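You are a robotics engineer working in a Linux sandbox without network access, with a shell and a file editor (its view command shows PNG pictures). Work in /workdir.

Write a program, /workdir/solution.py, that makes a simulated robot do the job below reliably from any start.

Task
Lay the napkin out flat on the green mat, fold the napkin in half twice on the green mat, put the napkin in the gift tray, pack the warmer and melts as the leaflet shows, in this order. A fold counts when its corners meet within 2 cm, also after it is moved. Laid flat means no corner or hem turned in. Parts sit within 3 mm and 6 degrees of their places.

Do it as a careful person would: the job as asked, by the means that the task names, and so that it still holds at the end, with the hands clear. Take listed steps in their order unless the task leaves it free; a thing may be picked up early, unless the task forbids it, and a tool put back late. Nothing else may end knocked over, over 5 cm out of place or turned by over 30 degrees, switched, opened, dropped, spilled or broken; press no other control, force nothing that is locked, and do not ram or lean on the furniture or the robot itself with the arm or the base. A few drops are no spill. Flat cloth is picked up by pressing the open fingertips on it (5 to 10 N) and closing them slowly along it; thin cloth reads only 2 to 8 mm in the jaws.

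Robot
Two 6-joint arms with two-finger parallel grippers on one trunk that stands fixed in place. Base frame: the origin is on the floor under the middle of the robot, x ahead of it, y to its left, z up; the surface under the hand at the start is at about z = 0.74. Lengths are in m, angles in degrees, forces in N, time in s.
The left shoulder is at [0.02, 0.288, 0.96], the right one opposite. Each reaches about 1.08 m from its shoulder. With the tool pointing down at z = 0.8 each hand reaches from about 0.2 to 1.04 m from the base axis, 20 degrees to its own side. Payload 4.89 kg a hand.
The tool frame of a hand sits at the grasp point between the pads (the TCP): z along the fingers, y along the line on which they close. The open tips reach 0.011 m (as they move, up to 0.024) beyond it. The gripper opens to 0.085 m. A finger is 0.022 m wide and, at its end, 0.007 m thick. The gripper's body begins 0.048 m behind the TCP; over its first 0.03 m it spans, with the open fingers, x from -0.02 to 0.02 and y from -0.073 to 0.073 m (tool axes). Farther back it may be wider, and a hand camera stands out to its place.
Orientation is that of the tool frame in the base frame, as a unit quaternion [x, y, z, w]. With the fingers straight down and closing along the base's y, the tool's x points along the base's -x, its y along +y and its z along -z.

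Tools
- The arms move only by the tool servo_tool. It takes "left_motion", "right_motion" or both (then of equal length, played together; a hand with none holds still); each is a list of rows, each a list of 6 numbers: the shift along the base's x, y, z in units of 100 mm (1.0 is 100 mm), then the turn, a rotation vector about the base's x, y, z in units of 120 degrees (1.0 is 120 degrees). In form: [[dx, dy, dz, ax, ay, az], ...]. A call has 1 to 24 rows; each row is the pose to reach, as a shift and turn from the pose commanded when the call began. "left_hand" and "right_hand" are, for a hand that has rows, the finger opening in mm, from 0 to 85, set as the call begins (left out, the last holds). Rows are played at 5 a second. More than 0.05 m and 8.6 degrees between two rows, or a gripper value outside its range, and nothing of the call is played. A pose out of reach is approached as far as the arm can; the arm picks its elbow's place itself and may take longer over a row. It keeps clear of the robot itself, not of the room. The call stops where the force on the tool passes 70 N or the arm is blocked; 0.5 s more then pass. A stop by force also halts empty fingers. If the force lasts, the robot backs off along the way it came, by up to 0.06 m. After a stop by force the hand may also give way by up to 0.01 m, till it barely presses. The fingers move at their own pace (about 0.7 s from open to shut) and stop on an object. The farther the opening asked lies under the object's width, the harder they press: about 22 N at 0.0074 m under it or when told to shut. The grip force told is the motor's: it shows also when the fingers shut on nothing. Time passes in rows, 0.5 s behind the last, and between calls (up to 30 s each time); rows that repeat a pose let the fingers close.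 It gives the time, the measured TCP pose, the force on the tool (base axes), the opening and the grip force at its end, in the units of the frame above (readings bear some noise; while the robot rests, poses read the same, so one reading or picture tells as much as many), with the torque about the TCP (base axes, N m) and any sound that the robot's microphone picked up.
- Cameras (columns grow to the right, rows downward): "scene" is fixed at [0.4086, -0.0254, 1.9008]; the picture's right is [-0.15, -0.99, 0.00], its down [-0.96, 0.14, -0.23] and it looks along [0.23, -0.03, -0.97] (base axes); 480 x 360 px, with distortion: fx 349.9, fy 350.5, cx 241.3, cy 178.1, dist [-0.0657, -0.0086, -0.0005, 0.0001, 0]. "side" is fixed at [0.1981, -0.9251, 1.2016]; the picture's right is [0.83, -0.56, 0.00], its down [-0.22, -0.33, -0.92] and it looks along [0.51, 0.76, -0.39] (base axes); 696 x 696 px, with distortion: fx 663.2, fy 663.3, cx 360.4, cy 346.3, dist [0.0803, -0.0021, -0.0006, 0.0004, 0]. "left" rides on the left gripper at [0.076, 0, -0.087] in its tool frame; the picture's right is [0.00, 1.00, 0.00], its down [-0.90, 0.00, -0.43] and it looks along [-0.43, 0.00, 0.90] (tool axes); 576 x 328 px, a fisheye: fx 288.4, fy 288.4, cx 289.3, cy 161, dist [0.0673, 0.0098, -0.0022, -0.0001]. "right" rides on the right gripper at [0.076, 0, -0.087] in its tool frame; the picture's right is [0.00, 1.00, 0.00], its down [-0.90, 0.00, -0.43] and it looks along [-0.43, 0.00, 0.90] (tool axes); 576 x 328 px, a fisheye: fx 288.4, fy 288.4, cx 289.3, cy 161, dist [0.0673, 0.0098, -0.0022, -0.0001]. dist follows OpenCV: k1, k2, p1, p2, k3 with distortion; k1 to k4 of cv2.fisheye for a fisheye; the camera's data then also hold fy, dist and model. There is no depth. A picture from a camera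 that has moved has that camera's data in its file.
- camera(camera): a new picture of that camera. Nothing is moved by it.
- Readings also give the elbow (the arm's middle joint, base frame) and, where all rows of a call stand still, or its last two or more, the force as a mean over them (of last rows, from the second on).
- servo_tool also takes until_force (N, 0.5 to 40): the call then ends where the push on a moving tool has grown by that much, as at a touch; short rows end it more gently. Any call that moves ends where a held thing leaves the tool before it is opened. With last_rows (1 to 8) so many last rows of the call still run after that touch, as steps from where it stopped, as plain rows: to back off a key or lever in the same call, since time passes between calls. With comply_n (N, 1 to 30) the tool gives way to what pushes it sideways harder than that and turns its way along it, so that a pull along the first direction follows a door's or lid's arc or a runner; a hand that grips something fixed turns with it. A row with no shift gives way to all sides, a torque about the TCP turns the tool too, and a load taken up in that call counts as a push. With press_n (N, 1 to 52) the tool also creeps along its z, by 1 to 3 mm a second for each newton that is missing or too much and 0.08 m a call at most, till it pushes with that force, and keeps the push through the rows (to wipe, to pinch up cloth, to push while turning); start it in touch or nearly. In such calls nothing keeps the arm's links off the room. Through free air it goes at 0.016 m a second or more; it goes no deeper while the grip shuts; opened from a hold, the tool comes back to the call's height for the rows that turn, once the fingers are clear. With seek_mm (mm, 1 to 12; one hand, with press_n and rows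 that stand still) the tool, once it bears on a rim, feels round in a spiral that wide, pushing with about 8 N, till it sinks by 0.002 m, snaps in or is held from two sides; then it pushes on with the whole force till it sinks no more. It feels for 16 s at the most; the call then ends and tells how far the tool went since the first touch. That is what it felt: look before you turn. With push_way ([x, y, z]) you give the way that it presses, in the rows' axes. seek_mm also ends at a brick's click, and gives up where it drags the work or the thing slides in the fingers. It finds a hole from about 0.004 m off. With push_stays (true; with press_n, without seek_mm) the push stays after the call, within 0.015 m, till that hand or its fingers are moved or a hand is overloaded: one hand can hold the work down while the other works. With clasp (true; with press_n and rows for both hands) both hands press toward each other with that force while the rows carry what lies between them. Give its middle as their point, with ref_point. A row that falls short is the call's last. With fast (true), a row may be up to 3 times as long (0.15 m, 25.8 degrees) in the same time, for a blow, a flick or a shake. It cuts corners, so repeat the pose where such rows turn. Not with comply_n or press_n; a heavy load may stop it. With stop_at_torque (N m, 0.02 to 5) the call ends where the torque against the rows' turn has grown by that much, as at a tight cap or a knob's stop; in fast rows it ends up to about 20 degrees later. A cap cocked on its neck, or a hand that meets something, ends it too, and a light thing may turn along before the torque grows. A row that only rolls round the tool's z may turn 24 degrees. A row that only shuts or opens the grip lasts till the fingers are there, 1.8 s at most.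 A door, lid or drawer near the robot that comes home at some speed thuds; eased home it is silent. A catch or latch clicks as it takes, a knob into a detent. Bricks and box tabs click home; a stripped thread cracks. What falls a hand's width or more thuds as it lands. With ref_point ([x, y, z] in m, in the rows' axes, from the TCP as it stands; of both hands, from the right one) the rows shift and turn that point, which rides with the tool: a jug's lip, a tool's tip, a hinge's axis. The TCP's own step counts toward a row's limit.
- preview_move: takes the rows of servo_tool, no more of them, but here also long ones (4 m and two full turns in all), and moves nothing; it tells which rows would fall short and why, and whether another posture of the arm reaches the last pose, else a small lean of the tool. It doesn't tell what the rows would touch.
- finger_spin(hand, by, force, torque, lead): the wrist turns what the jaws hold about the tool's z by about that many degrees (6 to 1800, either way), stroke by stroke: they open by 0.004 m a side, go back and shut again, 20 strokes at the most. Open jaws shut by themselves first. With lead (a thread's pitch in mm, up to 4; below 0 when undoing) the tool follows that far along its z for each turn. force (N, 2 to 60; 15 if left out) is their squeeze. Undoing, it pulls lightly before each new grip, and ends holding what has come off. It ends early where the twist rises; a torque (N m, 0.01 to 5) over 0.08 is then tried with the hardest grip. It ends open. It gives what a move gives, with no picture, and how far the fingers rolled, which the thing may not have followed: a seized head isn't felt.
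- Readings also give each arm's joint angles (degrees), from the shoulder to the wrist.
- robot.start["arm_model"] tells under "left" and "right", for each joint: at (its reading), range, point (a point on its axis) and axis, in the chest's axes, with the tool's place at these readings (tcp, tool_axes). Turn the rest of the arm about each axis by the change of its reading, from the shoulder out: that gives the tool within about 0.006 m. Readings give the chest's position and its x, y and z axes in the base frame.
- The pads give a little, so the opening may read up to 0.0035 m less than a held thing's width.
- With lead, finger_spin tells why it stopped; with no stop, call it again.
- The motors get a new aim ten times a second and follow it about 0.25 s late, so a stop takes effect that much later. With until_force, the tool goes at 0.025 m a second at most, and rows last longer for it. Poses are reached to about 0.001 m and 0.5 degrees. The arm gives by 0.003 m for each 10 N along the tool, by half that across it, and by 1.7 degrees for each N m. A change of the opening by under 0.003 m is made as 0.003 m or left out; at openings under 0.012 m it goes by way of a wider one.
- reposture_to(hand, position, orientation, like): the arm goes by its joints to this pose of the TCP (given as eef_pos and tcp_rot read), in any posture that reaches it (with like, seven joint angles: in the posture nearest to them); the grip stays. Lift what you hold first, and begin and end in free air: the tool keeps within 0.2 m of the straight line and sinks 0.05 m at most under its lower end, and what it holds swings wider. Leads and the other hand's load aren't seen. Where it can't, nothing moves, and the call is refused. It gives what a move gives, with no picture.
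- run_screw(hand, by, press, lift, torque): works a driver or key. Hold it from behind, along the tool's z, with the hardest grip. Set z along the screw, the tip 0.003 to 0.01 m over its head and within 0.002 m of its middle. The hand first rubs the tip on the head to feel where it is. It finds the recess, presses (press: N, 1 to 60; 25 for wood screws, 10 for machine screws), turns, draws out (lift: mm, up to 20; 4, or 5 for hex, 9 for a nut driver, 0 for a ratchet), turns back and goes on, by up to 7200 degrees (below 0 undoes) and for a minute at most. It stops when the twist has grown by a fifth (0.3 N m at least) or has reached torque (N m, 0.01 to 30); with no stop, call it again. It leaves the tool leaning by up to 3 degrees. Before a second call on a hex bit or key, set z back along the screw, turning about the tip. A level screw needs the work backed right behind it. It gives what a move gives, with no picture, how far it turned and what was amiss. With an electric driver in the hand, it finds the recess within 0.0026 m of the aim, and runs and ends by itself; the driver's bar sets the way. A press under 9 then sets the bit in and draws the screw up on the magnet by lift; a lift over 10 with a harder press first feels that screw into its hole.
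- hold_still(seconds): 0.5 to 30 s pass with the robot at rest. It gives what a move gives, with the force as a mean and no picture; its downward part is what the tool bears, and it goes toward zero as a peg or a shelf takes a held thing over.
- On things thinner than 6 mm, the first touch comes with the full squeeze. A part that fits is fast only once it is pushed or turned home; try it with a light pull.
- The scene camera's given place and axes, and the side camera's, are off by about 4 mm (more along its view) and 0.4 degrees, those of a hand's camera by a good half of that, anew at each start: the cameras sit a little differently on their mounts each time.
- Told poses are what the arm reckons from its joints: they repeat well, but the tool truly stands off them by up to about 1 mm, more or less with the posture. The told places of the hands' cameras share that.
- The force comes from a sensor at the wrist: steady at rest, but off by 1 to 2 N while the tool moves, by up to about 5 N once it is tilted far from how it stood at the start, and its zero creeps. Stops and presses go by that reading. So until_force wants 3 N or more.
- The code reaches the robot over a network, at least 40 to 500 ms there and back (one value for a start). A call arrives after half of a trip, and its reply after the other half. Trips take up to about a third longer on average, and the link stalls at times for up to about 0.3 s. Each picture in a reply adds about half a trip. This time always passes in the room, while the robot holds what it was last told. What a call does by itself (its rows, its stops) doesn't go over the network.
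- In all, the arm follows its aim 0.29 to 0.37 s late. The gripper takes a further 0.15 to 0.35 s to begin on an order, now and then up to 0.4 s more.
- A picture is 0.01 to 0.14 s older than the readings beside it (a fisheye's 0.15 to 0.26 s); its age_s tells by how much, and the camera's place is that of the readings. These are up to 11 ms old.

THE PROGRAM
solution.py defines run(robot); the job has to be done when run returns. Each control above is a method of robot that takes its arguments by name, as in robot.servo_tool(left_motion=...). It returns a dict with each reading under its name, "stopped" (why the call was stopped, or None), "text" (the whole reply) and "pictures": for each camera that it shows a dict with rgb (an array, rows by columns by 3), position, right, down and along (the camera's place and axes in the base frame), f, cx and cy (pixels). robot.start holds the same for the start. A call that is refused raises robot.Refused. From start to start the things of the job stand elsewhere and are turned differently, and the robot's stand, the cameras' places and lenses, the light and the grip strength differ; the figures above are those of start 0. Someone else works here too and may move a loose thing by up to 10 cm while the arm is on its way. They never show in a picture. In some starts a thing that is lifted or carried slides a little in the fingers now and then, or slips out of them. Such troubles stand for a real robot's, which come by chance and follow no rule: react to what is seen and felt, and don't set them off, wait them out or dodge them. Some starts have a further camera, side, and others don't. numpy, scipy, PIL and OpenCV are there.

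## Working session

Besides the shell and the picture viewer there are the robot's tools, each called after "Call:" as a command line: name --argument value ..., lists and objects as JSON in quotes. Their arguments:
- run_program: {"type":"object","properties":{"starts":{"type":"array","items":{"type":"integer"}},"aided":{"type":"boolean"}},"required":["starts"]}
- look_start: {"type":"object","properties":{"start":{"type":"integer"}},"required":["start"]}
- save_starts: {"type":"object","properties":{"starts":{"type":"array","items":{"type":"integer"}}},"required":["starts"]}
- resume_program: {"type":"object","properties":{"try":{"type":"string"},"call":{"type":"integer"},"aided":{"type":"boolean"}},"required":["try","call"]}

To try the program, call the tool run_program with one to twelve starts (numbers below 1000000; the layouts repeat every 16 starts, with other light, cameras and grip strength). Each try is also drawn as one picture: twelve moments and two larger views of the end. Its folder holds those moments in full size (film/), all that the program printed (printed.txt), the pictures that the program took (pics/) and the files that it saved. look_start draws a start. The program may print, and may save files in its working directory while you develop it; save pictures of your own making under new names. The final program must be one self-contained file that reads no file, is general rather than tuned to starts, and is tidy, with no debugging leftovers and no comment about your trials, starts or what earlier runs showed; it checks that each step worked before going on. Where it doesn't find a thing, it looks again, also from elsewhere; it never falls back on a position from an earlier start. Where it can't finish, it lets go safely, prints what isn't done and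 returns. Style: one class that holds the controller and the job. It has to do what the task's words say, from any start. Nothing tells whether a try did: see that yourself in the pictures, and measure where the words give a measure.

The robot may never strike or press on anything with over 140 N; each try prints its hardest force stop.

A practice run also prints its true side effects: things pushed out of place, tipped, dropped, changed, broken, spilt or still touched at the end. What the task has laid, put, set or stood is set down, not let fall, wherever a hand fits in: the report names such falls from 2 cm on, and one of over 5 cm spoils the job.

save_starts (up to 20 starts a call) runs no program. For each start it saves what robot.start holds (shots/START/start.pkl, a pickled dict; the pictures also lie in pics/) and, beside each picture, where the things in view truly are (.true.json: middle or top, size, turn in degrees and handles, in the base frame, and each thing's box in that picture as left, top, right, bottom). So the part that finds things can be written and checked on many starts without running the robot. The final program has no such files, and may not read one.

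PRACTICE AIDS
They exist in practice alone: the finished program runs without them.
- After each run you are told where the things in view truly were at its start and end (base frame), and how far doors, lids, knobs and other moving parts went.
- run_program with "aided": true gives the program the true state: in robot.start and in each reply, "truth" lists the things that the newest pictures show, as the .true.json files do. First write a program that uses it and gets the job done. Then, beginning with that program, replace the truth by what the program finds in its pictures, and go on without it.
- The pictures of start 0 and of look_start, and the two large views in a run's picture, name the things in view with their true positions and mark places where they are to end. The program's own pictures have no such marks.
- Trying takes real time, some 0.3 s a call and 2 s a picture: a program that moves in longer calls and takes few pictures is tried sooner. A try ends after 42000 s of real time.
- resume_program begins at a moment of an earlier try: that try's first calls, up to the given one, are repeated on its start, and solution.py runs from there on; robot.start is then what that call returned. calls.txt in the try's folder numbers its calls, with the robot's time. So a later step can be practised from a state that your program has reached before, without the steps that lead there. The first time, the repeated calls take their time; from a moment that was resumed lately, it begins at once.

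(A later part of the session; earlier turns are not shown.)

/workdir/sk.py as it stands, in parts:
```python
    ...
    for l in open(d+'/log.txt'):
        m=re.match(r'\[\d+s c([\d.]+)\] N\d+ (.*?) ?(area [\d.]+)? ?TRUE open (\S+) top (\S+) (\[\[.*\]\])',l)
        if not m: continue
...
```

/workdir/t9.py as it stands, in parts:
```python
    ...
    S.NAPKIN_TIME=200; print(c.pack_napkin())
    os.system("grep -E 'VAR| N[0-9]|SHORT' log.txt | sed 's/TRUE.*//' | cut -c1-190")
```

```bash
cd /workdir; diff old/d_cloth_037.py src/d_cloth.py | head -300; cat src/run24.py; for d in runs/037*; do echo $d $(grep -m1 stowed $d/log.txt | cut -c1-40) $(tail -1 $d/log.txt | cut -c1-40); done
```

```text
300c300
<             far, near = (np.mean([corner["tip"] for corner in hems[hand]], 0) + (0.0, 0.0015) for hand in HANDS)
---
>             far, near = (np.mean([corner["tip"] for corner in hems[hand]], 0) + (0.0, 0.0035) for hand in HANDS)
310a311,313
>         if max(norm(old["tip"] - new["tip"]) for old, new in zip(corners, hems["right"] + hems["left"])) > 0.012:
>             self.note("raised corner")
>             return self.spread(self.survey() or cloth)
323a327,330
>         if span is not None and self.SHAKE:
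>             self.rock(at(goal, 0.215, 0.215, span - 0.002), span)
>             self.carry([at(goal, 0.215, 0.19)])
>             self.note("rocked", side=True)
345,351c352,353
<     def ends_seen(self, ends, inward):
<         """The left and the right end of an edge again, each from the hand that is over it. None if not there."""
<         across = unit(heading(ends[1] - ends[0]))
<         found = [self.square_corner(self.see_cloth(self.look(hand)), end, np.array([side * across, unit(inward)]))
<                  for hand, end, side in zip(HANDS, ends, (1, -1))]
<         self.note("ends " + str([None if f is None else np.round((f - self.mat) * 1000, 1).tolist() for f in [*ends, *found]]))
<         return None if any(end is None for end in found) else np.array(found)
---
>     def ends_seen(self, ends, inward, within=0.0):
>         """The left and the right end of an edge again, each from the hand that is over it. None if not there.
353c355,368
<     def with_inner_fingers_still(self, opening, **options):
---
>         Ends that are known only roughly are first sought `within` that distance.
>         """
>         across, found = unit(heading(ends[1] - ends[0])), []
>         for hand, end, side in zip(HANDS, ends, (1, -1)):
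>             cloth, ways = self.see_cloth(self.look(hand)), np.array([side * across, unit(inward)])
>             corner = cloth and self.corner_near(cloth, end, heading(ways.sum(0)), within or 0.028)
>             if not corner:
>                 self.note("ends not seen " + hand, cloth, [end])
>                 return None
>             found.append(self.square_corner(cloth, corner["tip"] if within else end, ways))
>         self.note("ends " + str(np.round((np.array([*ends, *found]) - self.mat) * 1000, 1).tolist()))
>         return np.array(found)
> 
>     def with_inner_fingers_still(self, opening, inward, **options):
355d369
<         inward = unit(heading(self.grip_point("right") - self.grip_point("left")) + 90)
357c371,372
<             options[hand + "_motion"] = [[*(5 * (self.width(hand) - max(opening, 0.004)) * inward).tolist(), 0.0, 0.0, 0.0, 0.0]]
---
>             shift = (self.width(hand) - max(opening, 0.004)) / 2 * unit(inward)
>             options[hand + "_motion"] = [[*(10 * shift).tolist(), 0.0, 0.0, 0.0, 0.0]]
361,362c376,377
<     def sweep(self, cloth, openings, tilt, inset, span):
<         """Pin the napkin with one finger of each hand and sweep all layers of its near edge up against that finger.
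---
>     def sweep(self, ends, sweep):
>         """Pin the napkin with one finger of each hand and sweep all layers of an edge up against that finger.
364c379
<         The left hand stands `inset` from the edge's left end. Returns where the two ends lay, or None.
---
>         Returns where the edge's ends lay, first the one at the left hand, or None.
366c381,382
<         ends = np.array([corner["tip"] for corner in self.corners(cloth)[:2]])
---
>         def line():
>             return wrap(heading(ends[1] - ends[0]) + 90) - 90
369,371c385,389
<             line = heading(ends[1] - ends[0])
<             middle = ends[0] + (inset + span / 2) * unit(line) + (openings[0] / 2 - 0.008) * unit(line + 90)
<             return self.side_by_side(middle, up, line, span, tilt, openings[0])
---
>             opening = sweep.openings[0]
>             inset = sweep.inset or (norm(ends[1] - ends[0]) - sweep.span) / 2
>             middle = (ends[0] + (inset + sweep.span / 2) * unit(line())
>                       + (opening / 2 - sweep.gap) * unit(line() + sweep.inward))
>             return self.side_by_side(middle, up, line(), sweep.span, sweep.tilt, opening, sweep.apart)
373,374c391,392
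<         if self.go({hand: [self.raised(hand, 0.86), pose] for hand, pose in at(0.05).items()},
<                    grip=dict.fromkeys(HANDS, 1000 * openings[0])):
---
>         if self.go({hand: [self.raised(hand, 0.88), pose + 0.07 * UP, pose] for hand, pose in at(0.05).items()},
>                    grip=dict.fromkeys(HANDS, 1000 * sweep.openings[0])):
376c394
<         ends = self.ends_seen(ends, heading(ends[1] - ends[0]) + 90)
---
>         ends = self.ends_seen(ends, line() + sweep.inward)
379,381c397,399
<         self.bear_down(HANDS, 5)
<         for opening in [*openings[1:], 0.0]:
<             self.with_inner_fingers_still(opening, press_n=5)
---
>         self.bear_down(HANDS, sweep.force)
>         for opening in [*sweep.openings[1:], 0.0]:
>             self.with_inner_fingers_still(opening, line() + sweep.inward, press_n=sweep.force)
387,390c405,410
<     def turn_over(self, cloth):
<         """The second fold: carry the near end over to the far one and stroke its hems out."""
<         far = np.array([corner["tip"] for corner in self.corners(cloth)[:1:-1]])
<         near = self.sweep(cloth, [0.044], 3, self.FOLD_INSET, 0.152 - self.FOLD_INSET)
---
>     def double_back(self, cloth):
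>         """The second fold: hang the napkin by its near end, lay the other end down and bring the held one back on it.
> 
>         The fold comes to face the tray, as far as the left wrist turns.
>         """
>         near = self.sweep(np.array([corner["tip"] for corner in self.corners(cloth)[:2]]), HEM_SWEEP)
394a415,416
>         way = np.interp(self.mat[1], [0.1, 0.3], self.WAYS)
>         tail = self.on_mat(-0.095, -0.085) - NAPKIN / 4 * unit(way)
399,402c421,434
<         def landed(ahead, up, opening=0.0, wider=0.0):
<             way = heading(far[1] - far[0])
<             middle = far[0] + (from_left - wider / 2) * unit(way) + (ahead - 0.033) * unit(way + 90)
<             return self.side_by_side(middle, up, way, span + wider, 0.0, opening)
---
>         def held(middle, up, line, tilt=0.0):
>             share = np.clip(-(line + 90) / 60, 0.0, 1.0)
>             return self.side_by_side(middle, up, line, span - 0.003 * share, tilt, apart=(5 * share, 13 * share))
> 
>         def swung(share):
>             return held(start + share * (tail - 0.048 * unit(way) - start) + 0.07 * (1 - share) * unit(line + 90),
>                         0.345, line + share * (way - 90 - line))
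> 
>         def laid(ahead, up):
>             return held(tail + ahead * unit(way), up, way - 90)
> 
>         def landed(ahead, up, share=1.0):
>             line = wrap(heading(ends[1] - ends[0]) + 90) - 90
>             return held(ends[0] + from_left * unit(line) + (ahead + self.SHORT) * unit(line + 90), up, line, share * self.LEAN)
404c436
<         if not self.carry([lifted(0.01, 0.025), lifted(0.04, 0.06), lifted(0.09, 0.1)], 0.16):
---
>         if not self.carry([lifted(0.01, 0.025), lifted(0.04, 0.06), lifted(0.09, 0.1)], 0.14):
411,416c443,452
<         for stations in ([lifted(0.15, 0.11), landed(-0.05, 0.075)], None):
<             if not self.carry(stations or [landed(-0.018, 0.035)], 0.16):
<                 return False
<             again = self.ends_seen(far, heading(far[1] - far[0]) - 90)
<             far = far if again is None else again
<         if not self.carry([landed(0.0, 0.008)], 0.1):
---
>         if not self.carry([lifted(0.1, 0.2), swung(0.0)], 0.18):
>             return False
>         self.note("hang", side=True)
>         if self.SHAKE:
>             self.rock(swung(0.0), span)
>             self.note("rocked", side=True)
>         if not self.carry([swung(share) for share in np.linspace(0.25, 1, 4)], 0.18):
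>             return False
>         self.note("turned", side=True)
>         if not self.carry([laid(-0.038, 0.31), laid(0.042, 0.283), laid(0.102, 0.235), laid(0.252, 0.1)], 0.16):
418c454,465
<         self.go(landed(0.0, 0.008, 0.04), grip=dict.fromkeys(HANDS, 40))
---
>         self.note("laid", side=True)
>         if not self.carry([laid(0.202, 0.115), laid(0.122, 0.11), laid(0.085, 0.09)], 0.14):
>             return False
>         ends = self.ends_seen(tail + np.outer([-1, 1], NAPKIN / 4 * unit(way - 90)), way, 0.06)
>         if ends is None or not self.carry([landed(0.028, 0.05, 0.5)], 0.1):
>             return False
>         again = self.ends_seen(ends, heading(ends[1] - ends[0]) + 90)
>         ends = ends if again is None else again
>         if not self.carry([landed(0.008, 0.025), landed(0.0, 0.011)], 0.08):
>             return False
>         self.note("down", shot=True)
>         self.stay(HANDS, grip=34)
420,425c467,468
<         out = self.FOLD_INSET - 0.009
<         self.carry([landed(ahead, up, 0.04, share * out) for ahead, up, share in
<                     ((0.016, 0.01, 0.0), (0.024, 0.022, 0.3), (0.035, 0.02, 0.7), (0.042, 0.013, 0.9), (0.046, 0.006, 1.0))], 0.06)
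<         self.bear_down(HANDS, 3)
<         self.note("stroked", shot=True)
<         self.carry([landed(0.046, 0.05, 0.04, out)], 0.1)
---
>         self.go({hand: [self.pose(hand) - np.pad(self.attitude(self.pose(hand)).apply([0.0, 0.0, 0.06]), (0, 3))]
>                  for hand in HANDS}, 0.1)
427a471,480
>     def rock(self, poses, span):
>         """Tilt the held edge to and fro, less each time, so that the hanging layers settle alike."""
>         middle = np.pad((poses["left"][:2] + poses["right"][:2]) / 2, (0, 4))
>         stations = []
>         for angle in np.radians([12, -12, 8, -5, 2, 0]):
>             stations.append({hand: pose + side * span / 2 * np.sin(angle) * UP
>                              - (1 - np.cos(angle)) * (pose - middle) * (1, 1, 0, 0, 0, 0)
>                              for (hand, pose), side in zip(poses.items(), (1, -1))})
>         return self.carry(stations, 0.28 * span)
> 
429,431c482,483
<         """Take the folded napkin by its last fold, swing it toward the tray and draw it over the rim into the bay."""
<         deep = self.DEEP
<         ends = self.sweep(cloth, np.linspace(deep + 0.008, 0.016, 4), self.TILT, 0.016, 0.142)
---
>         """Take the folded napkin by the edge that faces the tray and draw it over the rim into the bay."""
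>         ends = self.sweep(np.array([corner["tip"] for corner in self.corners(cloth)[2:0:-1]]), FOLD_SWEEP)
434c486
<         start, span, line = self.grip_middle(), self.span(), heading(ends[1] - ends[0])
---
>         start, span, line = self.grip_middle(), self.span(), heading(ends[0] - ends[1])
437,438c489,496
<         def held(middle, up, way, share=1.0):
<             return self.side_by_side(middle, up, way, span - 0.006 * share, apart=(13 * share, 5.5 * share))
---
>         def held(middle, up, share, more=0.0):
>             return self.side_by_side(middle, up, line + share * (square - line) - 180, span,
>                                      apart=np.add(FOLD_SWEEP.apart, (0.0, more)))
> 
>         def over_bay(left, up, share=1.0):
>             middle = self.on_tray(BAY + 0.004, left)
>             reach = norm(middle + (span / 2, 0.0) - ARM_AXIS["left"])
>             return held(middle, up, share, np.interp(reach, [0.9, 0.99], [0.0, 12.0]))
440,451c498,499
<         def swung(turn):
<             way = (self.on_tray(BAY + 0.004, 0.22) - start) * (unit(turn)[1], 1 - unit(turn)[0])
<             return held(start + way, 0.01, line + (square - line) * turn / 90, np.clip(turn / 60 - 0.25, 0, 1))
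< 
<         def over_bay(left, up):
<             return held(self.on_tray(BAY + 0.004, left), up, square)
< 
<         if not self.carry([swung(turn) for turn in range(0, 91, 15)], 0.1):
<             return False
<         self.note(f"swung {self.width('left')} {self.width('right')}", side=True)
<         end = deep - NAPKIN / 4 - 0.008
<         if not self.carry([over_bay(0.145, 0.054), over_bay(0.06, 0.054)], 0.1):
---
>         if not self.carry([held(start - 0.015 * unit(line + 90), 0.012, 0.1), over_bay(0.145, 0.054, 0.7),
>                            over_bay(0.06, 0.054)], 0.1):
454c502
<         if not self.carry([over_bay(end + 0.02, 0.036), over_bay(end, 0.024)], 0.08):
---
>         if not self.carry([over_bay(-0.046, 0.036), over_bay(-0.066, 0.026)], 0.08):
457,459c505
<         for opening in (0.028, deep - 0.008):
<             self.with_inner_fingers_still(opening, press_n=3)
<         self.note("unpleated", shot=True)
---
>         self.with_inner_fingers_still(0.026, square + 90)
def run(robot):
    c=Dev(robot); c.fits=[]; j=start_no(); c.CAP=5400
    c.FOLD_INSET=(0.033,0.044)[j%2]; c.DEEP,c.TILT=((0.056,2.4),(0.076,1.9))[j//2%2]
    c.w('VAR',c.FOLD_INSET,c.DEEP)
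    try: c.work()
    except TimeoutError: print('cap')
runs/037_start64 [5448s c489.3] N40 swung 0.0045 0.0036
runs/037_start65 [3614s c313.4] N26 stowed [190. 187.] 0. [4692s c653.4] servo_tool {'left_moti
runs/037_start66 [3246s c284.9] N26 stowed [169. 182.] 0. [4366s c620.0] servo_tool {'left_moti
runs/037_start67 [5441s c509.9] servo_tool {'right_mot
runs/037_start68 [5411s c485.3] look right 46
runs/037_start69 [4089s c384.7] N29 stowed [161. 175.] 0. [5381s c816.1] servo_tool {'left_moti
runs/037_start70 [3073s c268.0] N26 stowed [176. 163.] 0. [4190s c605.1] servo_tool {'left_moti
runs/037_start71 [3660s c305.9] N26 stowed [182. 168.] 0. [4852s c643.1] servo_tool {'left_moti
runs/037_start72 [3697s c313.1] N26 stowed [169. 178.] 0. [4738s c629.6] servo_tool {'left_moti
runs/037_start73 [3315s c295.7] N26 stowed [181. 180.] 0. [4492s c635.2] servo_tool {'left_moti
runs/037_start74 [3977s c368.7] N32 stowed [172. 186.] 0. [4897s c651.6] servo_tool {'left_moti
runs/037_start75 [3249s c290.6] N26 stowed [157. 181.] 0. [4367s c633.1] servo_tool {'left_moti
```

```bash
cd /workdir; grep -n "self\.\(note\|w\|report\|describe\|fits\)\b" src/a*.py src/b_*.py src/c_*.py src/e_*.py src/f_*.py src/g_*.py old/d_cloth_037.py | cut -c1-170; cat src/c_cloth_vision.py
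```

```text
src/e_parts_vision.py:66:        self.fits = fits
src/f_pack.py:49:        self.w("calib", hand, np.round(state * 1000, 1).tolist(), share)
src/f_pack.py:80:            self.report(name, "stance", state, sorted([(round(q, 2), round(tilt_of(s)), round(heading(axis_of(s)))) for s, q in self.fits])[::-1][:5])
src/f_pack.py:128:        self.report(name, "last", again, round(share, 2))
src/f_pack.py:184:        self.w("mouth", np.round((state[:2] - xy) * 1000, 1), round(share, 2))
src/f_pack.py:205:        self.report(name, "held", held, np.round(self.attitude(now).inv().apply(held[:3] - nominal[:3]) * 1000, 1), round(share, 2))
src/f_pack.py:206:        self.report(name, "nominal", nominal, round(body(part).fit([pic], nominal, [0.0005, 0.0005, 0.0005], (2, 1.5))[1], 2))
src/f_pack.py:217:        self.w("short", round((self.pose("right")[2] - pose[2]) * 1000, 1))
src/f_pack.py:220:            self.w("short", round((self.pose("right")[2] - pose[2]) * 1000, 1))
src/f_pack.py:229:        self.report(name, "check", state, np.round((state[:3] - seat) * 1000, 1), round(share, 2))
src/g_job.py:39:            self.describe(cloth, folds)
src/g_job.py:50:                self.note("abandon", shot=True)
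old/d_cloth_037.py:181:        self.note("tip", cloth, [tip])
old/d_cloth_037.py:210:            self.note(f"trail L={norm(tip - grip):.3f}", cloth, [tip])
old/d_cloth_037.py:237:        self.note(f"corner d={norm(tip - grip):.3f}", cloth, [tip])
old/d_cloth_037.py:249:        self.note(f"hang span {span:.3f}", side=True)
old/d_cloth_037.py:286:            self.w("hem", first, [round(doubt(k), 1) for k in range(4)])
old/d_cloth_037.py:311:        self.note("tips " + str([np.round((k["tip"] - self.mat) * 1000).astype(int).tolist() for h in HANDS for k in hems[h]]))
old/d_cloth_037.py:323:        self.note(f"hang {span}", side=True)
old/d_cloth_037.py:350:        self.note("ends " + str([None if f is None else np.round((f - self.mat) * 1000, 1).tolist() for f in [*ends, *found]]))
old/d_cloth_037.py:384:        self.note(f"swept {self.width('left')} {self.width('right')}", shot=True)
old/d_cloth_037.py:407:        self.note("lifted", below)
old/d_cloth_037.py:419:        self.note("opened", shot=True)
old/d_cloth_037.py:424:        self.note("stroked", shot=True)
old/d_cloth_037.py:449:        self.note(f"swung {self.width('left')} {self.width('right')}", side=True)
old/d_cloth_037.py:453:        self.note("over", side=True)
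old/d_cloth_037.py:456:        self.note("landed", side=True, shot=True)
old/d_cloth_037.py:459:        self.note("unpleated", shot=True)
old/d_cloth_037.py:471:            self.note("stowed: not seen")
old/d_cloth_037.py:475:        self.note(f"stowed {np.round(sides * 1000)} {farthest:.3f}", side=True)
    # ------------------------------------------------------------------ seeing the mat and the napkin

    @staticmethod
    def spot_mat(pics):
        """The middle of the green square, from pictures that may each show only part of it."""
        cell = 0.004
        xy = grid((0.7, 0.1), 0.55, 0.7, cell)
        votes = np.zeros(xy.shape[:2], np.float32)
        for pic in pics:
            rgb, seen = top_view(pic, xy, TABLE)
            red, yellow = tints(cv2.GaussianBlur(rgb, (0, 0), 1.0))
            green = seen & (red < -0.1) & (yellow > 0.22)
            votes += cv2.morphologyEx(green.astype(np.uint8), cv2.MORPH_OPEN, disc(2))
        side = int(round(MAT / cell)) | 1
        inside = cv2.boxFilter(np.minimum(votes, 1.0), -1, (side, side), borderType=cv2.BORDER_CONSTANT)
        if inside.max() < 0.3:
            return None
        return xy[inside > inside.max() - 0.002].mean(0)

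    @staticmethod
    def napkin_mask(pic, xy, z):
        """Where the level z shows the napkin's terracotta, with the stripes between."""
        rgb, seen = top_view(pic, xy, z)
        rgb = cv2.GaussianBlur(rgb, (0, 0), 0.8)
        strong = seen & terracotta(rgb) & (rgb[..., 0] > 45)
        return cv2.morphologyEx(strong.astype(np.uint8), cv2.MORPH_CLOSE, disc(5)) > 0

    def see_cloth(self, pic):
        """The napkin as seen from above: its mask, its area and its outline."""
        xy = grid(self.mat + (0.07, 0.08), 0.30, 0.31, CELL)
        rgb, seen = top_view(pic, xy, TABLE + 0.003)
        rgb = cv2.GaussianBlur(rgb, (0, 0), 0.8)
        red = tints(rgb)[0]
        on_mat = seen & (np.abs(xy - self.mat).max(-1) < MAT / 2 - 0.007)
        green = on_mat & (red < -0.08)
        if green.sum() < 500:
            return None
        mat_red, mat_light = np.median(red[green]), np.median(rgb[..., 1][green])
        strong = seen & (terracotta(rgb) | on_mat & (red > 0.22)) & (rgb[..., 0] > 0.3 * mat_light)
        pale = on_mat & (red > 0.2 * mat_red) & ((rgb[..., 0] > 0.95 * mat_light) | (red > 0.25))
        strong = cv2.morphologyEx(strong.astype(np.uint8), cv2.MORPH_CLOSE, disc(5)) > 0
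        mask = cv2.morphologyEx((strong | pale).astype(np.uint8), cv2.MORPH_OPEN, disc(1)) > 0
        labels, count = ndimage.label(mask)
        sizes = ndimage.sum(strong & on_mat, labels, np.arange(count + 1)) * CELL ** 2
        mask = ndimage.binary_fill_holes(mask & (sizes > 0.0003)[labels])
        rim = mask & ~ndimage.binary_erosion(mask) & ndimage.binary_erosion(seen, iterations=3)
        if rim.sum() < 20:
            return None
        return {"xy": xy, "rgb": rgb, "mask": mask, "area": mask.sum() * CELL ** 2, "outline": xy[rim]}

    @staticmethod
    def inward_at(cloth, point, radius=0.045):
        """The way from a point of the outline into the napkin, and how much of a disc there it fills."""
        near = cloth["xy"][cloth["mask"]] - point
        near = near[norm(near) < radius]
        if not len(near):
            return 0.0, 0.0
        return heading(near.mean(0)), len(near) * CELL ** 2 / (np.pi * radius ** 2)

    @staticmethod
    def edges_round(outline, tip, inward, nearest, farthest):
        """The angle between the two edges at some distance from a tip, and the point where they would meet."""
        ring = outline[(norm(outline - tip) > nearest) & (norm(outline - tip) < farthest)]
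        across = (ring - tip) @ unit(inward + 90)
        edges = []
        for points in (ring[across > 0], ring[across <= 0]):
            if len(points) < 8:
                return 0.0, tip
            middle = points.mean(0)
            way = np.linalg.svd(points - middle, full_matrices=False)[2][0]
            edges.append((middle, way * np.sign(way @ (middle - tip))))
        (first, one), (second, other) = edges
        angle = abs(wrap(heading(one) - heading(other)))
        if not 30 < angle < 150:
            return angle, tip
        return angle, first + one * np.linalg.solve(np.column_stack([one, -other]), second - first)[0]

    def corner_near(self, cloth, place, inward, within):
        """The tip of the outline near a place, and how far it is from being a plain square corner."""
        outline = cloth["outline"]
        near = outline[norm(outline - place) < within]
        if len(near) < 8:
            return None
        tip = near[np.argmin(near @ unit(inward))]
        angle = self.edges_round(outline, tip, inward, 0.008, 0.04)[0]
        wide, apex = self.edges_round(outline, tip, inward, 0.04, 0.11)
        cut = (tip - apex) @ unit(inward)
        flaw = max((angle - 90) / 24, (90 - angle) / 42, abs(wide - 90) / 16, cut / 0.011, norm(tip - apex) / 0.018)
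        return {"tip": tip, "inward": inward, "angle": angle, "wide": wide, "gap": cut, "flaw": flaw, "clean": flaw < 1.35}

    @staticmethod
    def square_corner(cloth, tip, ways):
        """Where two edges meet that run along ways from about a tip; the tip itself if they are not seen."""
        for within in (0.025, 0.012):
            local = (cloth["outline"] - tip) @ ways.T
            edges = [local[(np.abs(local[:, 1 - k] - 0.026) < 0.016) & (np.abs(local[:, k]) < within), k] for k in (0, 1)]
            if min(map(len, edges)) < 8:
                break
            tip = tip + [np.median(edge) for edge in edges] @ ways
        return tip

    def corners(self, cloth):
        """The four corners of a napkin that lies roughly square, counterclockwise from the near left one."""
        turn = wrap(cv2.minAreaRect(cloth["outline"].astype(np.float32) * 1000)[2], 90)
        return [self.corner_near(cloth, self.mat, inward, 1.0) for inward in turn - 45 + 90 * np.arange(4)]

    def measure(self, cloth):
        """The lengths of the four sides, and how far the outline strays from them."""
        tips = np.array([corner["tip"] for corner in self.corners(cloth)])
        sides = np.roll(tips, -1, 0) - tips
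        inside = np.min([(cloth["outline"] - tip) @ unit(heading(side) + 90) for tip, side in zip(tips, sides)], 0)
        return norm(sides), np.abs(inside).max()

    def is_flat(self, cloth, slack):
        corners, (sides, stray) = self.corners(cloth), self.measure(cloth)
        return (all(corner["clean"] and np.abs(corner["tip"] - self.mat).max() < MAT / 2 for corner in corners)
                and sides.min() > NAPKIN - 0.019 - 2 * slack and stray < 0.012 + slack
                and cloth["area"] > 0.91 * NAPKIN ** 2)

    def is_folded(self, cloth, times, slack):
        sides, stray = self.measure(cloth)
        wanted = NAPKIN / 2 * np.array([1, 2, 1, 2] if times == 1 else [1, 1, 1, 1])
        return np.abs(sides - wanted).max() < 0.024 + 2 * slack and stray < 0.014 + 0.003 * times + 2 * slack
```

```bash
cd /workdir; for s in 77 79 83 85 86 87; do echo == $s $(grep VAR runs/049_start$s/log.txt | cut -d']' -f2); grep -E "\] N[0-9]+ (SEEN [12]|SEEN None|swept|hang T|hang  T|rocked|turned|laid|down|opened|stowed|landed|lifted)" runs/049_start$s/log.txt | sed 's/^\[[0-9]*s //; s/TRUE open//; s/, /,/g' | awk '/SEEN 1/{f=1} f' | cut -c1-190 | head -16; done
```

```text
== 77 VAR 0 [0, 0
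c372.1] N23 SEEN 1 0.4 0.4 0.3 0.1 [165 342 167 335] 0.005 area 0.0581  0.5 top 0.753 [[142,12,10],[-189,21,1],[-188,17,2],[142,22,13]]
c383.8] N25 swept 0.0041 0.0041   0.47 top 0.767 [[139,2,10],[-155,9,18],[-154,16,27],[139,12,13]]
c385.9] N26 lifted area 0.0245  0.34 top 0.862 [[139,2,10],[-63,5,114],[-63,12,122],[139,12,13]]
c388.5] N27 hang   0.07 top 1.111 [[-64,-12,45],[-83,6,362],[-82,13,371],[-61,-9,40]]
c390.5] N28 turned   0.06 top 1.11 [[-215,-33,45],[-227,-16,362],[-227,-8,370],[-213,-29,39]]
c394.1] N29 laid   0.39 top 0.866 [[-175,-30,2],[73,-15,118],[74,-7,126],[-179,-24,1]]
c400.0] N32 down   0.24 top 0.777 [[-176,-28,2],[-156,-35,28],[-156,-28,37],[-178,-23,1]]
c401.7] N33 opened   0.25 top 0.774 [[-176,-28,2],[-171,-36,29],[-170,-35,34],[-178,-23,1]]
c407.1] N34 SEEN 2 0.5 0.3 0.2 0.4 [153 167 171 171] 0.010 area 0.0293  0.25 top 0.758 [[-178,-27,1],[-183,-31,5],[-184,-29,8],[-178,-23,1]]
c428.8] N36 swept 0.0031 0.0024   0.24 top 0.765 [[-176,-26,1],[-180,-29,5],[-179,-28,10],[-175,-21,1]]
c434.5] N38 landed   0.27 top 0.796 [[-118,-240,42],[-189,-282,19],[-196,-286,19],[-109,-233,50]]
c446.5] N39 stowed [204. 218.] 0.130   0.29 top 0.796 [[-117,-245,38],[-189,-292,19],[-197,-297,19],[-107,-245,48]]
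== 79 VAR 15 [0, 0
c321.2] N18 SEEN 1 0.5 0.1 0.3 0.4 [162 342 159 330] 0.008 area 0.0565  0.5 top 0.76 [[-181,41,20],[-189,49,4],[144,44,1],[138,49,1]]
c332.5] N20 swept 0.0067 0.0022   0.46 top 0.761 [[-152,43,18],[-157,44,1],[141,46,1],[135,51,1]]
c334.9] N21 lifted area 0.0260  0.33 top 0.858 [[-64,39,116],[-73,31,88],[141,46,1],[136,51,1]]
c337.7] N22 hang   0.05 top 1.106 [[-84,40,364],[-93,31,337],[-85,44,36],[-98,58,53]]
c339.9] N23 turned   0.05 top 1.106 [[-226,-11,364],[-234,-19,336],[-226,-8,36],[-221,12,52]]
c343.8] N24 laid   0.4 top 0.861 [[73,-11,119],[65,-19,91],[-189,-11,7],[-159,14,1]]
c350.8] N27 down   0.26 top 0.773 [[-175,-23,31],[-175,-30,2],[-193,-11,2],[-160,14,1]]
c352.6] N28 opened   0.27 top 0.769 [[-184,-23,29],[-178,-34,1],[-192,-11,4],[-160,14,1]]
c358.2] N29 SEEN None 2.0 0.9 0.4 0.3 [161 162 171 167] 0.023 area 0.0309  0.27 top 0.767 [[-188,-23,27],[-178,-34,1],[-192,-11,4],[-160,14,1]]
== 83 VAR 0 [0, 0
c210.5] N12 SEEN 1 0.3 0.3 0.4 1.2 [158 341 173 332] 0.011 area 0.0584  0.52 top 0.754 [[-202,46,3],[131,59,1],[143,37,1],[-187,52,2]]
c220.8] N14 swept 0.002 0.002   0.46 top 0.767 [[-168,45,9],[128,54,1],[139,32,1],[-168,54,13]]
c223.1] N15 lifted area 0.0249  0.34 top 0.862 [[-78,51,105],[128,54,1],[139,31,1],[-78,60,109]]
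c225.7] N16 hang   0.05 top 1.11 [[-97,49,354],[-107,42,38],[-94,22,27],[-97,58,357]]
c229.4] N17 rocked   0.05 top 1.111 [[-97,48,353],[-102,41,37],[-91,21,26],[-97,57,357]]
c231.5] N18 turned   0.05 top 1.11 [[-227,-9,354],[-235,-14,38],[-227,-34,27],[-227,0,358]]
c235.3] N19 laid   0.4 top 0.865 [[73,-9,108],[-184,-15,4],[-190,-34,6],[74,0,112]]
c242.0] N22 down   0.25 top 0.777 [[-168,-20,20],[-187,-15,4],[-192,-34,6],[-169,-10,24]]
c243.9] N23 opened   0.26 top 0.769 [[-184,-22,25],[-187,-15,4],[-193,-35,4],[-178,-10,19]]
c249.6] N24 SEEN 2 0.8 0.1 0.2 0.5 [168 159 170 156] 0.008 area 0.0291  0.26 top 0.762 [[-191,-20,11],[-187,-15,1],[-193,-35,1],[-181,-10,9]]
c273.1] N26 swept 0.0068 0.0032   0.24 top 0.76 [[-193,-17,11],[-189,-13,1],[-195,-33,1],[-181,-8,9]]
c279.1] N28 landed   0.24 top 0.784 [[-214,-273,31],[-214,-269,20],[-220,-283,21],[-199,-266,25]]
c291.1] N29 stowed [174. 182.] 0.096   0.26 top 0.777 [[-213,-278,31],[-213,-275,19],[-220,-288,21],[-199,-272,25]]
== 85 VAR 15 [0, 0
c201.6] N12 SEEN 1 0.4 0.2 0.3 0.2 [164 338 167 326] 0.003 area 0.0563  0.5 top 0.753 [[144,23,2],[-187,22,6],[-189,17,1],[146,13,1]]
c212.7] N14 swept 0.0036 0.0109   0.46 top 0.774 [[139,29,2],[-155,7,12],[-154,13,1],[143,17,1]]
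c214.8] N15 lifted area 0.0247  0.34 top 0.868 [[139,29,2],[-64,7,106],[-64,12,95],[143,17,1]]
c217.4] N16 hang   0.06 top 1.117 [[-61,45,54],[-83,7,356],[-83,12,344],[-86,19,36]]
c221.0] N17 rocked   0.05 top 1.115 [[-62,46,54],[-83,6,356],[-82,11,345],[-76,14,36]]
c223.0] N18 turned   0.05 top 1.115 [[-212,22,53],[-228,-18,355],[-227,-13,344],[-230,-7,36]]
c226.6] N19 laid   0.42 top 0.872 [[-170,21,1],[72,-18,111],[73,-13,99],[-192,-20,4]]
c232.8] N22 down   0.26 top 0.783 [[-172,21,1],[-153,1,23],[-149,6,12],[-194,-21,4]]
c234.3] N23 opened   0.27 top 0.768 [[-172,21,1],[-165,6,12],[-164,13,14],[-194,-20,3]]
c239.8] N24 SEEN 2 1.5 0.2 0.6 0.1 [181 155 171 152] 0.019 area 0.0299  0.27 top 0.768 [[-172,21,1],[-171,12,2],[-168,14,5],[-194,-20,1]]
c262.2] N26 swept 0.0075 0.0065   0.26 top 0.757 [[-174,21,1],[-173,14,1],[-169,15,5],[-196,-20,2]]
c268.7] N28 landed   0.26 top 0.781 [[-173,-247,32],[-182,-265,19],[-176,-262,23],[-200,-301,19]]
c280.9] N29 stowed [196. 169.] 0.107   0.27 top 0.779 [[-171,-247,19],[-179,-270,19],[-174,-267,22],[-198,-305,19]]
== 86 VAR 30 [-81, -65
c232.5] N12 SEEN 1 0.2 0.2 0.2 0.4 [164 336 162 338] 0.008 area 0.0569  0.51 top 0.753 [[146,17,4],[-189,18,1],[-195,22,2],[137,21,8]]
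c247.1] N14 swept 0.002 0.0035   0.46 top 0.76 [[142,13,5],[-160,16,0],[-158,22,5],[130,18,8]]
c250.5] N15 lifted area 0.0248  0.35 top 0.855 [[142,13,5],[-100,-75,1],[-69,22,100],[130,18,8]]
c254.1] N16 hang   0.08 top 1.106 [[-69,-94,19],[-104,-134,252],[-88,23,349],[-85,11,55]]
c258.5] N17 rocked   0.08 top 1.107 [[-75,-93,18],[-107,-138,253],[-88,22,348],[-80,10,54]]
c262.1] N18 turned   0.09 top 1.113 [[-174,-5,23],[-233,20,256],[-74,70,349],[-85,50,57]]
c266.6] N19 laid   0.41 top 0.868 [[-207,-41,1],[-93,-204,18],[51,-203,103],[-55,0,1]]
c276.3] N22 down   0.27 top 0.775 [[-212,-37,1],[-127,-134,16],[-43,-14,17],[-55,1,1]]
c279.4] N23 opened   0.28 top 0.773 [[-212,-36,2],[-124,-138,16],[-53,0,13],[-54,1,1]]
c288.1] N24 SEEN None 2.2 1.2 0.6 1.3 [168 169 157 168] 0.027 area 0.0320  0.29 top 0.773 [[-211,-36,1],[-124,-138,16],[-61,14,1],[-54,1,1]]
c451.6] N34 SEEN None 1.3 5.4 4.2 3.6 [106 290  50 351] 0.033 area 0.0329  0.3 top 0.772 [[245,122,1],[254,120,1],[-26,-2,2],[-31,12,5]]
== 87 VAR 30 [0, 0
c242.0] N14 SEEN 1 0.6 0.2 0.2 0.1 [161 339 167 333] 0.005 area 0.0572  0.5 top 0.751 [[-191,49,2],[-192,49,3],[143,53,7],[144,49,1]]
c255.4] N16 swept 0.0032 0.0048   0.46 top 0.76 [[-157,46,1],[-157,50,5],[140,48,7],[141,43,1]]
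c257.8] N17 lifted area 0.0245  0.33 top 0.855 [[-67,45,98],[-67,49,101],[140,48,7],[141,43,1]]
c260.6] N18 hang   0.06 top 1.106 [[-86,45,346],[-86,48,350],[-74,49,42],[-85,22,30]]
c264.4] N19 rocked   0.06 top 1.105 [[-86,46,347],[-86,49,351],[-68,54,43],[-88,27,32]]
c266.5] N20 turned   0.05 top 1.105 [[-227,-8,345],[-227,-4,349],[-217,-3,41],[-228,-32,29]]
c270.3] N21 laid   0.41 top 0.86 [[74,-7,101],[74,-4,105],[-176,2,3],[-195,-33,5]]
c277.3] N24 down   0.26 top 0.771 [[-157,-6,14],[-160,-2,17],[-176,3,3],[-195,-32,6]]
c279.3] N25 opened   0.26 top 0.763 [[-166,-4,11],[-173,0,9],[-176,5,2],[-196,-30,6]]
c285.0] N26 SEEN 2 1.7 0.6 0.6 0.2 [179 152 173 155] 0.017 area 0.0296  0.26 top 0.762 [[-175,-4,5],[-180,1,1],[-176,5,2],[-196,-30,4]]
c308.4] N28 swept 0.0064 0.0   0.25 top 0.76 [[-177,-5,3],[-182,0,1],[-175,3,1],[-195,-31,1]]
c318.1] N30 SEEN 2 1.2 0.7 0.8 0.3 [171 152 167 162] 0.009 area 0.0288  0.26 top 0.759 [[-180,11,3],[-190,14,1],[-179,19,1],[-198,-16,1]]
c343.1] N32 swept 0.0076 0.0   0.25 top 0.76 [[-181,10,2],[-189,11,1],[-179,19,1],[-198,-17,1]]
c352.8] N34 SEEN 2 1.3 0.5 0.7 0.3 [173 146 165 164] 0.010 area 0.0286  0.26 top 0.759 [[-179,26,2],[-188,27,1],[-177,34,1],[-196,-1,1]]
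c376.2] N36 swept 0.0088 0.0   0.26 top 0.76 [[-180,25,2],[-188,24,1],[-177,34,1],[-196,-1,1]]
c385.9] N38 SEEN 2 1.2 0.5 0.7 0.4 [172 146 165 162] 0.010 area 0.0287  0.26 top 0.759 [[-183,37,3],[-193,36,1],[-180,46,1],[-199,10,1]]
```

```bash
cd /workdir; cat fq.py; python3 fq.py runs/037; sed -n 385,462p old/d_cloth_037.py
```

```text
import re,glob,sys,numpy as np,ast
# fq.py RUN : accuracy by stage, corners in layer order
for d in sorted(glob.glob(sys.argv[1]+'_*')):
    L=open(d+'/log.txt').read().split('\n'); print('==',d[-7:],L[0].split('VAR')[-1]); line=''; order=None; swept=0
    for l in L:
        m=re.match(r'\[\d+s c([\d.]+)\] N\d+ (.*?) ?(area [\d.]+)? ?TRUE open (\S+) top (\S+) (\[\[.*\]\])',l)
        if not m: continue
        t=m.group(2); C=np.array(ast.literal_eval(m.group(6))); D=np.linalg.norm(C[:,None]-C,axis=-1); D2=np.linalg.norm((C[:,None]-C)[...,:2],axis=-1)
        f=lambda C:''.join('(%d,%d,%d)'%tuple(c) for c in C)
        if t.startswith('SEEN 0'):
            i=np.argsort(C[:,0]); n=i[:2][np.argsort(C[i[:2],1])]; fa=i[2:][np.argsort(C[i[2:],1])]; order=[fa[0],fa[1],n[1],n[0]]
            print('  flat',m.group(4),f(C[order]),[int(D2[order[k],order[(k+1)%4]]) for k in range(4)])
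        elif order is None: continue
        elif t.startswith('SEEN 1'): print('  f1',f(C[order]),int(D[order[0],order[1]]),int(D[order[2],order[3]])); swept=0
        elif t.startswith('swept') and D.max()>150: print('   sw',t[6:],f(C[order[2:]]))
        elif t.startswith('SEEN 2') and not swept: print('  f2',f(C[order]),f'{D.max():.0f}/{D2.max():.0f}'); swept=1
        elif t.startswith(('swept','swung','landed','unpl','stowed')): print(f'   {t[:4]} {D.max():.0f}/{D2.max():.0f}',f(C[order]) if t.startswith('stowed') and 'not' not in t else '',end='\n' if t.startswith('stowed') else '')
== start64  0.033 0.056
  flat 0.96 (120,-154,1)(116,179,1)(-211,185,4)(-209,-144,10) [333, 327, 329, 329]
  f1 (148,44,1)(141,51,1)(-188,51,7)(-186,42,1) 9 11
  f1 (148,44,1)(141,51,1)(-188,51,7)(-186,42,1) 9 11
  f1 (148,44,1)(141,51,1)(-188,51,7)(-186,42,1) 9 11
   sw 0.0036 0.0028 (-156,24,21)(-152,30,15)
  f2 (158,30,1)(152,37,1)(176,26,9)(146,39,10) 33/33
   swep 33/33    swun 33/33 == start65  0.044 0.056
  flat 0.97 (111,-165,7)(125,159,1)(-208,177,8)(-219,-151,9) [324, 333, 328, 330]
  f1 (148,37,1)(140,50,4)(-192,49,7)(-186,49,1) 15 8
   sw 0.0023 0.0023 (-167,36,9)(-161,38,3)
  f2 (147,40,1)(140,51,2)(151,41,21)(138,43,12) 24/15
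   swep 24/16    swun 25/18    land 27/22    unpl 26/22    stow 26/22 (-193,-274,19)(-199,-289,21)(-182,-275,35)(-186,-289,32)
== start66  0.033 0.076
  flat 0.98 (124,-145,3)(127,185,1)(-209,189,1)(-208,-145,7) [330, 336, 334, 332]
  f1 (143,46,1)(142,53,1)(-194,53,3)(-191,48,1) 7 6
   sw 0.0029 0.0021 (-157,39,6)(-157,35,1)
  f2 (131,46,1)(126,56,2)(144,47,14)(133,41,8) 23/20
   swep 25/21    swun 24/24    land 28/24    unpl 27/24    stow 27/24 (-177,-268,19)(-185,-273,19)(-174,-255,36)(-183,-277,31)
== start67  0.044 0.076
== start68  0.033 0.056
== start69  0.044 0.056
  flat 0.96 (118,-137,5)(120,192,2)(-194,191,1)(-213,-138,1) [329, 314, 329, 331]
  f1 (134,16,1)(133,23,3)(-193,12,7)(-200,10,5) 7 7
   sw 0.0027 0.0032 (-177,4,15)(-183,1,9)
  f2 (131,17,1)(129,24,1)(128,25,16)(130,21,16) 17/9
   swep 19/8    swun 21/9    land 32/25    unpl 32/25    stow 32/25 (-179,-267,19)(-189,-289,21)(-181,-292,39)(-178,-289,40)
== start70  0.033 0.076
  flat 0.97 (124,-162,1)(125,169,1)(-207,182,5)(-209,-149,4) [331, 332, 331, 333]
  f1 (150,14,2)(138,21,1)(-193,23,4)(-187,21,1) 13 7
   sw 0.0023 0.0032 (-159,7,23)(-165,12,1)
  f2 (139,26,1)(127,31,2)(149,21,3)(128,21,17) 25/24
   swep 29/26    swun 34/30    land 35/33    unpl 35/33    stow 35/33 (-196,-274,19)(-199,-290,19)(-189,-261,23)(-195,-293,36)
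== start71  0.044 0.076
  flat 0.97 (154,-160,1)(179,163,1)(-151,195,4)(-177,-136,1) [323, 331, 332, 331]
  f1 (143,41,7)(139,52,6)(-194,54,4)(-189,51,1) 11 6
   sw 0.0024 0.0032 (-174,48,14)(-169,40,1)
  f2 (135,40,3)(131,51,1)(148,46,4)(118,36,22) 36/32
   swep 35/30    swun 34/31    land 31/28    unpl 33/28    stow 33/28 (-194,-281,20)(-201,-284,19)(-199,-269,24)(-190,-296,40)
== start72  0.033 0.056
  flat 0.97 (161,-151,16)(157,174,3)(-178,162,1)(-164,-170,6) [325, 335, 332, 325]
  f1 (139,42,1)(141,49,7)(-194,52,3)(-195,45,1) 9 7
   sw 0.0027 0.0087 (-154,39,40)(-158,31,11)
  f2 (150,39,1)(152,46,1)(155,42,5)(136,31,18) 28/22
   swep 28/22    swun 30/26    land 29/24    unpl 30/25    stow 30/25 (-182,-273,19)(-185,-274,19)(-184,-273,23)(-181,-298,35)
== start73  0.044 0.056
  flat 0.97 (129,-154,10)(125,171,1)(-204,178,13)(-201,-154,2) [325, 329, 332, 330]
  f1 (147,15,1)(137,21,1)(-195,22,10)(-189,19,2) 11 10
   sw 0.0027 0.0036 (-172,2,9)(-171,6,1)
  f2 (132,14,1)(122,20,1)(152,6,5)(134,14,13) 33/33
   swep 33/33    swun 35/34    land 35/34    unpl 38/37    stow 38/37 (-194,-268,19)(-195,-284,19)(-173,-254,25)(-187,-282,31)
== start74  0.033 0.076
  flat 0.97 (129,-132,3)(118,203,1)(-208,192,14)(-205,-138,5) [335, 326, 330, 334]
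  f1 (139,51,1)(139,53,1)(-189,49,18)(-193,48,3) 2 15
   sw 0.0033 0.0026 (-170,37,18)(-164,44,0)
  f2 (145,40,1)(145,41,2)(164,28,5)(156,23,17) 26/23
   swep 26/24    swun 19/15    land 17/12    unpl 17/16    stow 17/16 (-183,-270,19)(-183,-271,20)(-176,-262,32)(-183,-276,35)
== start75  0.044 0.076
  flat 0.97 (114,-131,28)(120,187,3)(-212,179,1)(-206,-154,9) [318, 332, 333, 320]
  f1 (113,5,1)(140,52,13)(-194,51,3)(-191,48,1) 55 4
   sw 0.0024 0.0024 (-181,24,12)(-158,31,9)
  f2 (108,12,1)(135,48,2)(161,36,11)(147,31,11) 59/58
   swep 59/59    swun 58/56    land 30/28    unpl 30/29    stow 30/29 (-184,-270,19)(-191,-276,23)(-178,-250,32)(-180,-271,36)
        return None if empty else ends

    def turn_over(self, cloth):
        """The second fold: carry the near end over to the far one and stroke its hems out."""
        far = np.array([corner["tip"] for corner in self.corners(cloth)[:1:-1]])
        near = self.sweep(cloth, [0.044], 3, self.FOLD_INSET, 0.152 - self.FOLD_INSET)
        if near is None:
            return False
        start, span, line = self.grip_middle(), self.span(), heading(near[1] - near[0])
        from_left = (start - near[0]) @ unit(line)

        def lifted(ahead, up):
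            return self.side_by_side(start + ahead * unit(line + 90), up, line, span)

        def landed(ahead, up, opening=0.0, wider=0.0):
            way = heading(far[1] - far[0])
            middle = far[0] + (from_left - wider / 2) * unit(way) + (ahead - 0.033) * unit(way + 90)
            return self.side_by_side(middle, up, way, span + wider, 0.0, opening)

        if not self.carry([lifted(0.01, 0.025), lifted(0.04, 0.06), lifted(0.09, 0.1)], 0.16):
            return False
        below = self.see_cloth(self.look("left"))
        self.note("lifted", below)
        if below is not None and (((below["outline"] - near[0]) @ unit(line + 90)) < 0.045).sum() > 40:
            self.carry([lifted(0.04, 0.06), lifted(0.01, 0.025), lifted(0.0, 0.008)], 0.16)
            return False
        for stations in ([lifted(0.15, 0.11), landed(-0.05, 0.075)], None):
            if not self.carry(stations or [landed(-0.018, 0.035)], 0.16):
                return False
            again = self.ends_seen(far, heading(far[1] - far[0]) - 90)
            far = far if again is None else again
        if not self.carry([landed(0.0, 0.008)], 0.1):
            return False
        self.go(landed(0.0, 0.008, 0.04), grip=dict.fromkeys(HANDS, 40))
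        self.note("opened", shot=True)
        out = self.FOLD_INSET - 0.009
        self.carry([landed(ahead, up, 0.04, share * out) for ahead, up, share in
                    ((0.016, 0.01, 0.0), (0.024, 0.022, 0.3), (0.035, 0.02, 0.7), (0.042, 0.013, 0.9), (0.046, 0.006, 1.0))], 0.06)
        self.bear_down(HANDS, 3)
        self.note("stroked", shot=True)
        self.carry([landed(0.046, 0.05, 0.04, out)], 0.1)
        return True

    def stow(self, cloth):
        """Take the folded napkin by its last fold, swing it toward the tray and draw it over the rim into the bay."""
        deep = self.DEEP
        ends = self.sweep(cloth, np.linspace(deep + 0.008, 0.016, 4), self.TILT, 0.016, 0.142)
        if ends is None:
            return False
        start, span, line = self.grip_middle(), self.span(), heading(ends[1] - ends[0])
        square = np.degrees(self.tray[5])

        def held(middle, up, way, share=1.0):
            return self.side_by_side(middle, up, way, span - 0.006 * share, apart=(13 * share, 5.5 * share))

        def swung(turn):
            way = (self.on_tray(BAY + 0.004, 0.22) - start) * (unit(turn)[1], 1 - unit(turn)[0])
            return held(start + way, 0.01, line + (square - line) * turn / 90, np.clip(turn / 60 - 0.25, 0, 1))

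        def over_bay(left, up):
            return held(self.on_tray(BAY + 0.004, left), up, square)

        if not self.carry([swung(turn) for turn in range(0, 91, 15)], 0.1):
            return False
        self.note(f"swung {self.width('left')} {self.width('right')}", side=True)
        end = deep - NAPKIN / 4 - 0.008
        if not self.carry([over_bay(0.145, 0.054), over_bay(0.06, 0.054)], 0.1):
            return False
        self.note("over", side=True)
        if not self.carry([over_bay(end + 0.02, 0.036), over_bay(end, 0.024)], 0.08):
            return False
        self.note("landed", side=True, shot=True)
        for opening in (0.028, deep - 0.008):
            self.with_inner_fingers_still(opening, press_n=3)
        self.note("unpleated", shot=True)
        self.go({hand: self.pose(hand) + 0.09 * UP for hand in HANDS}, 0.12)
        return True
```

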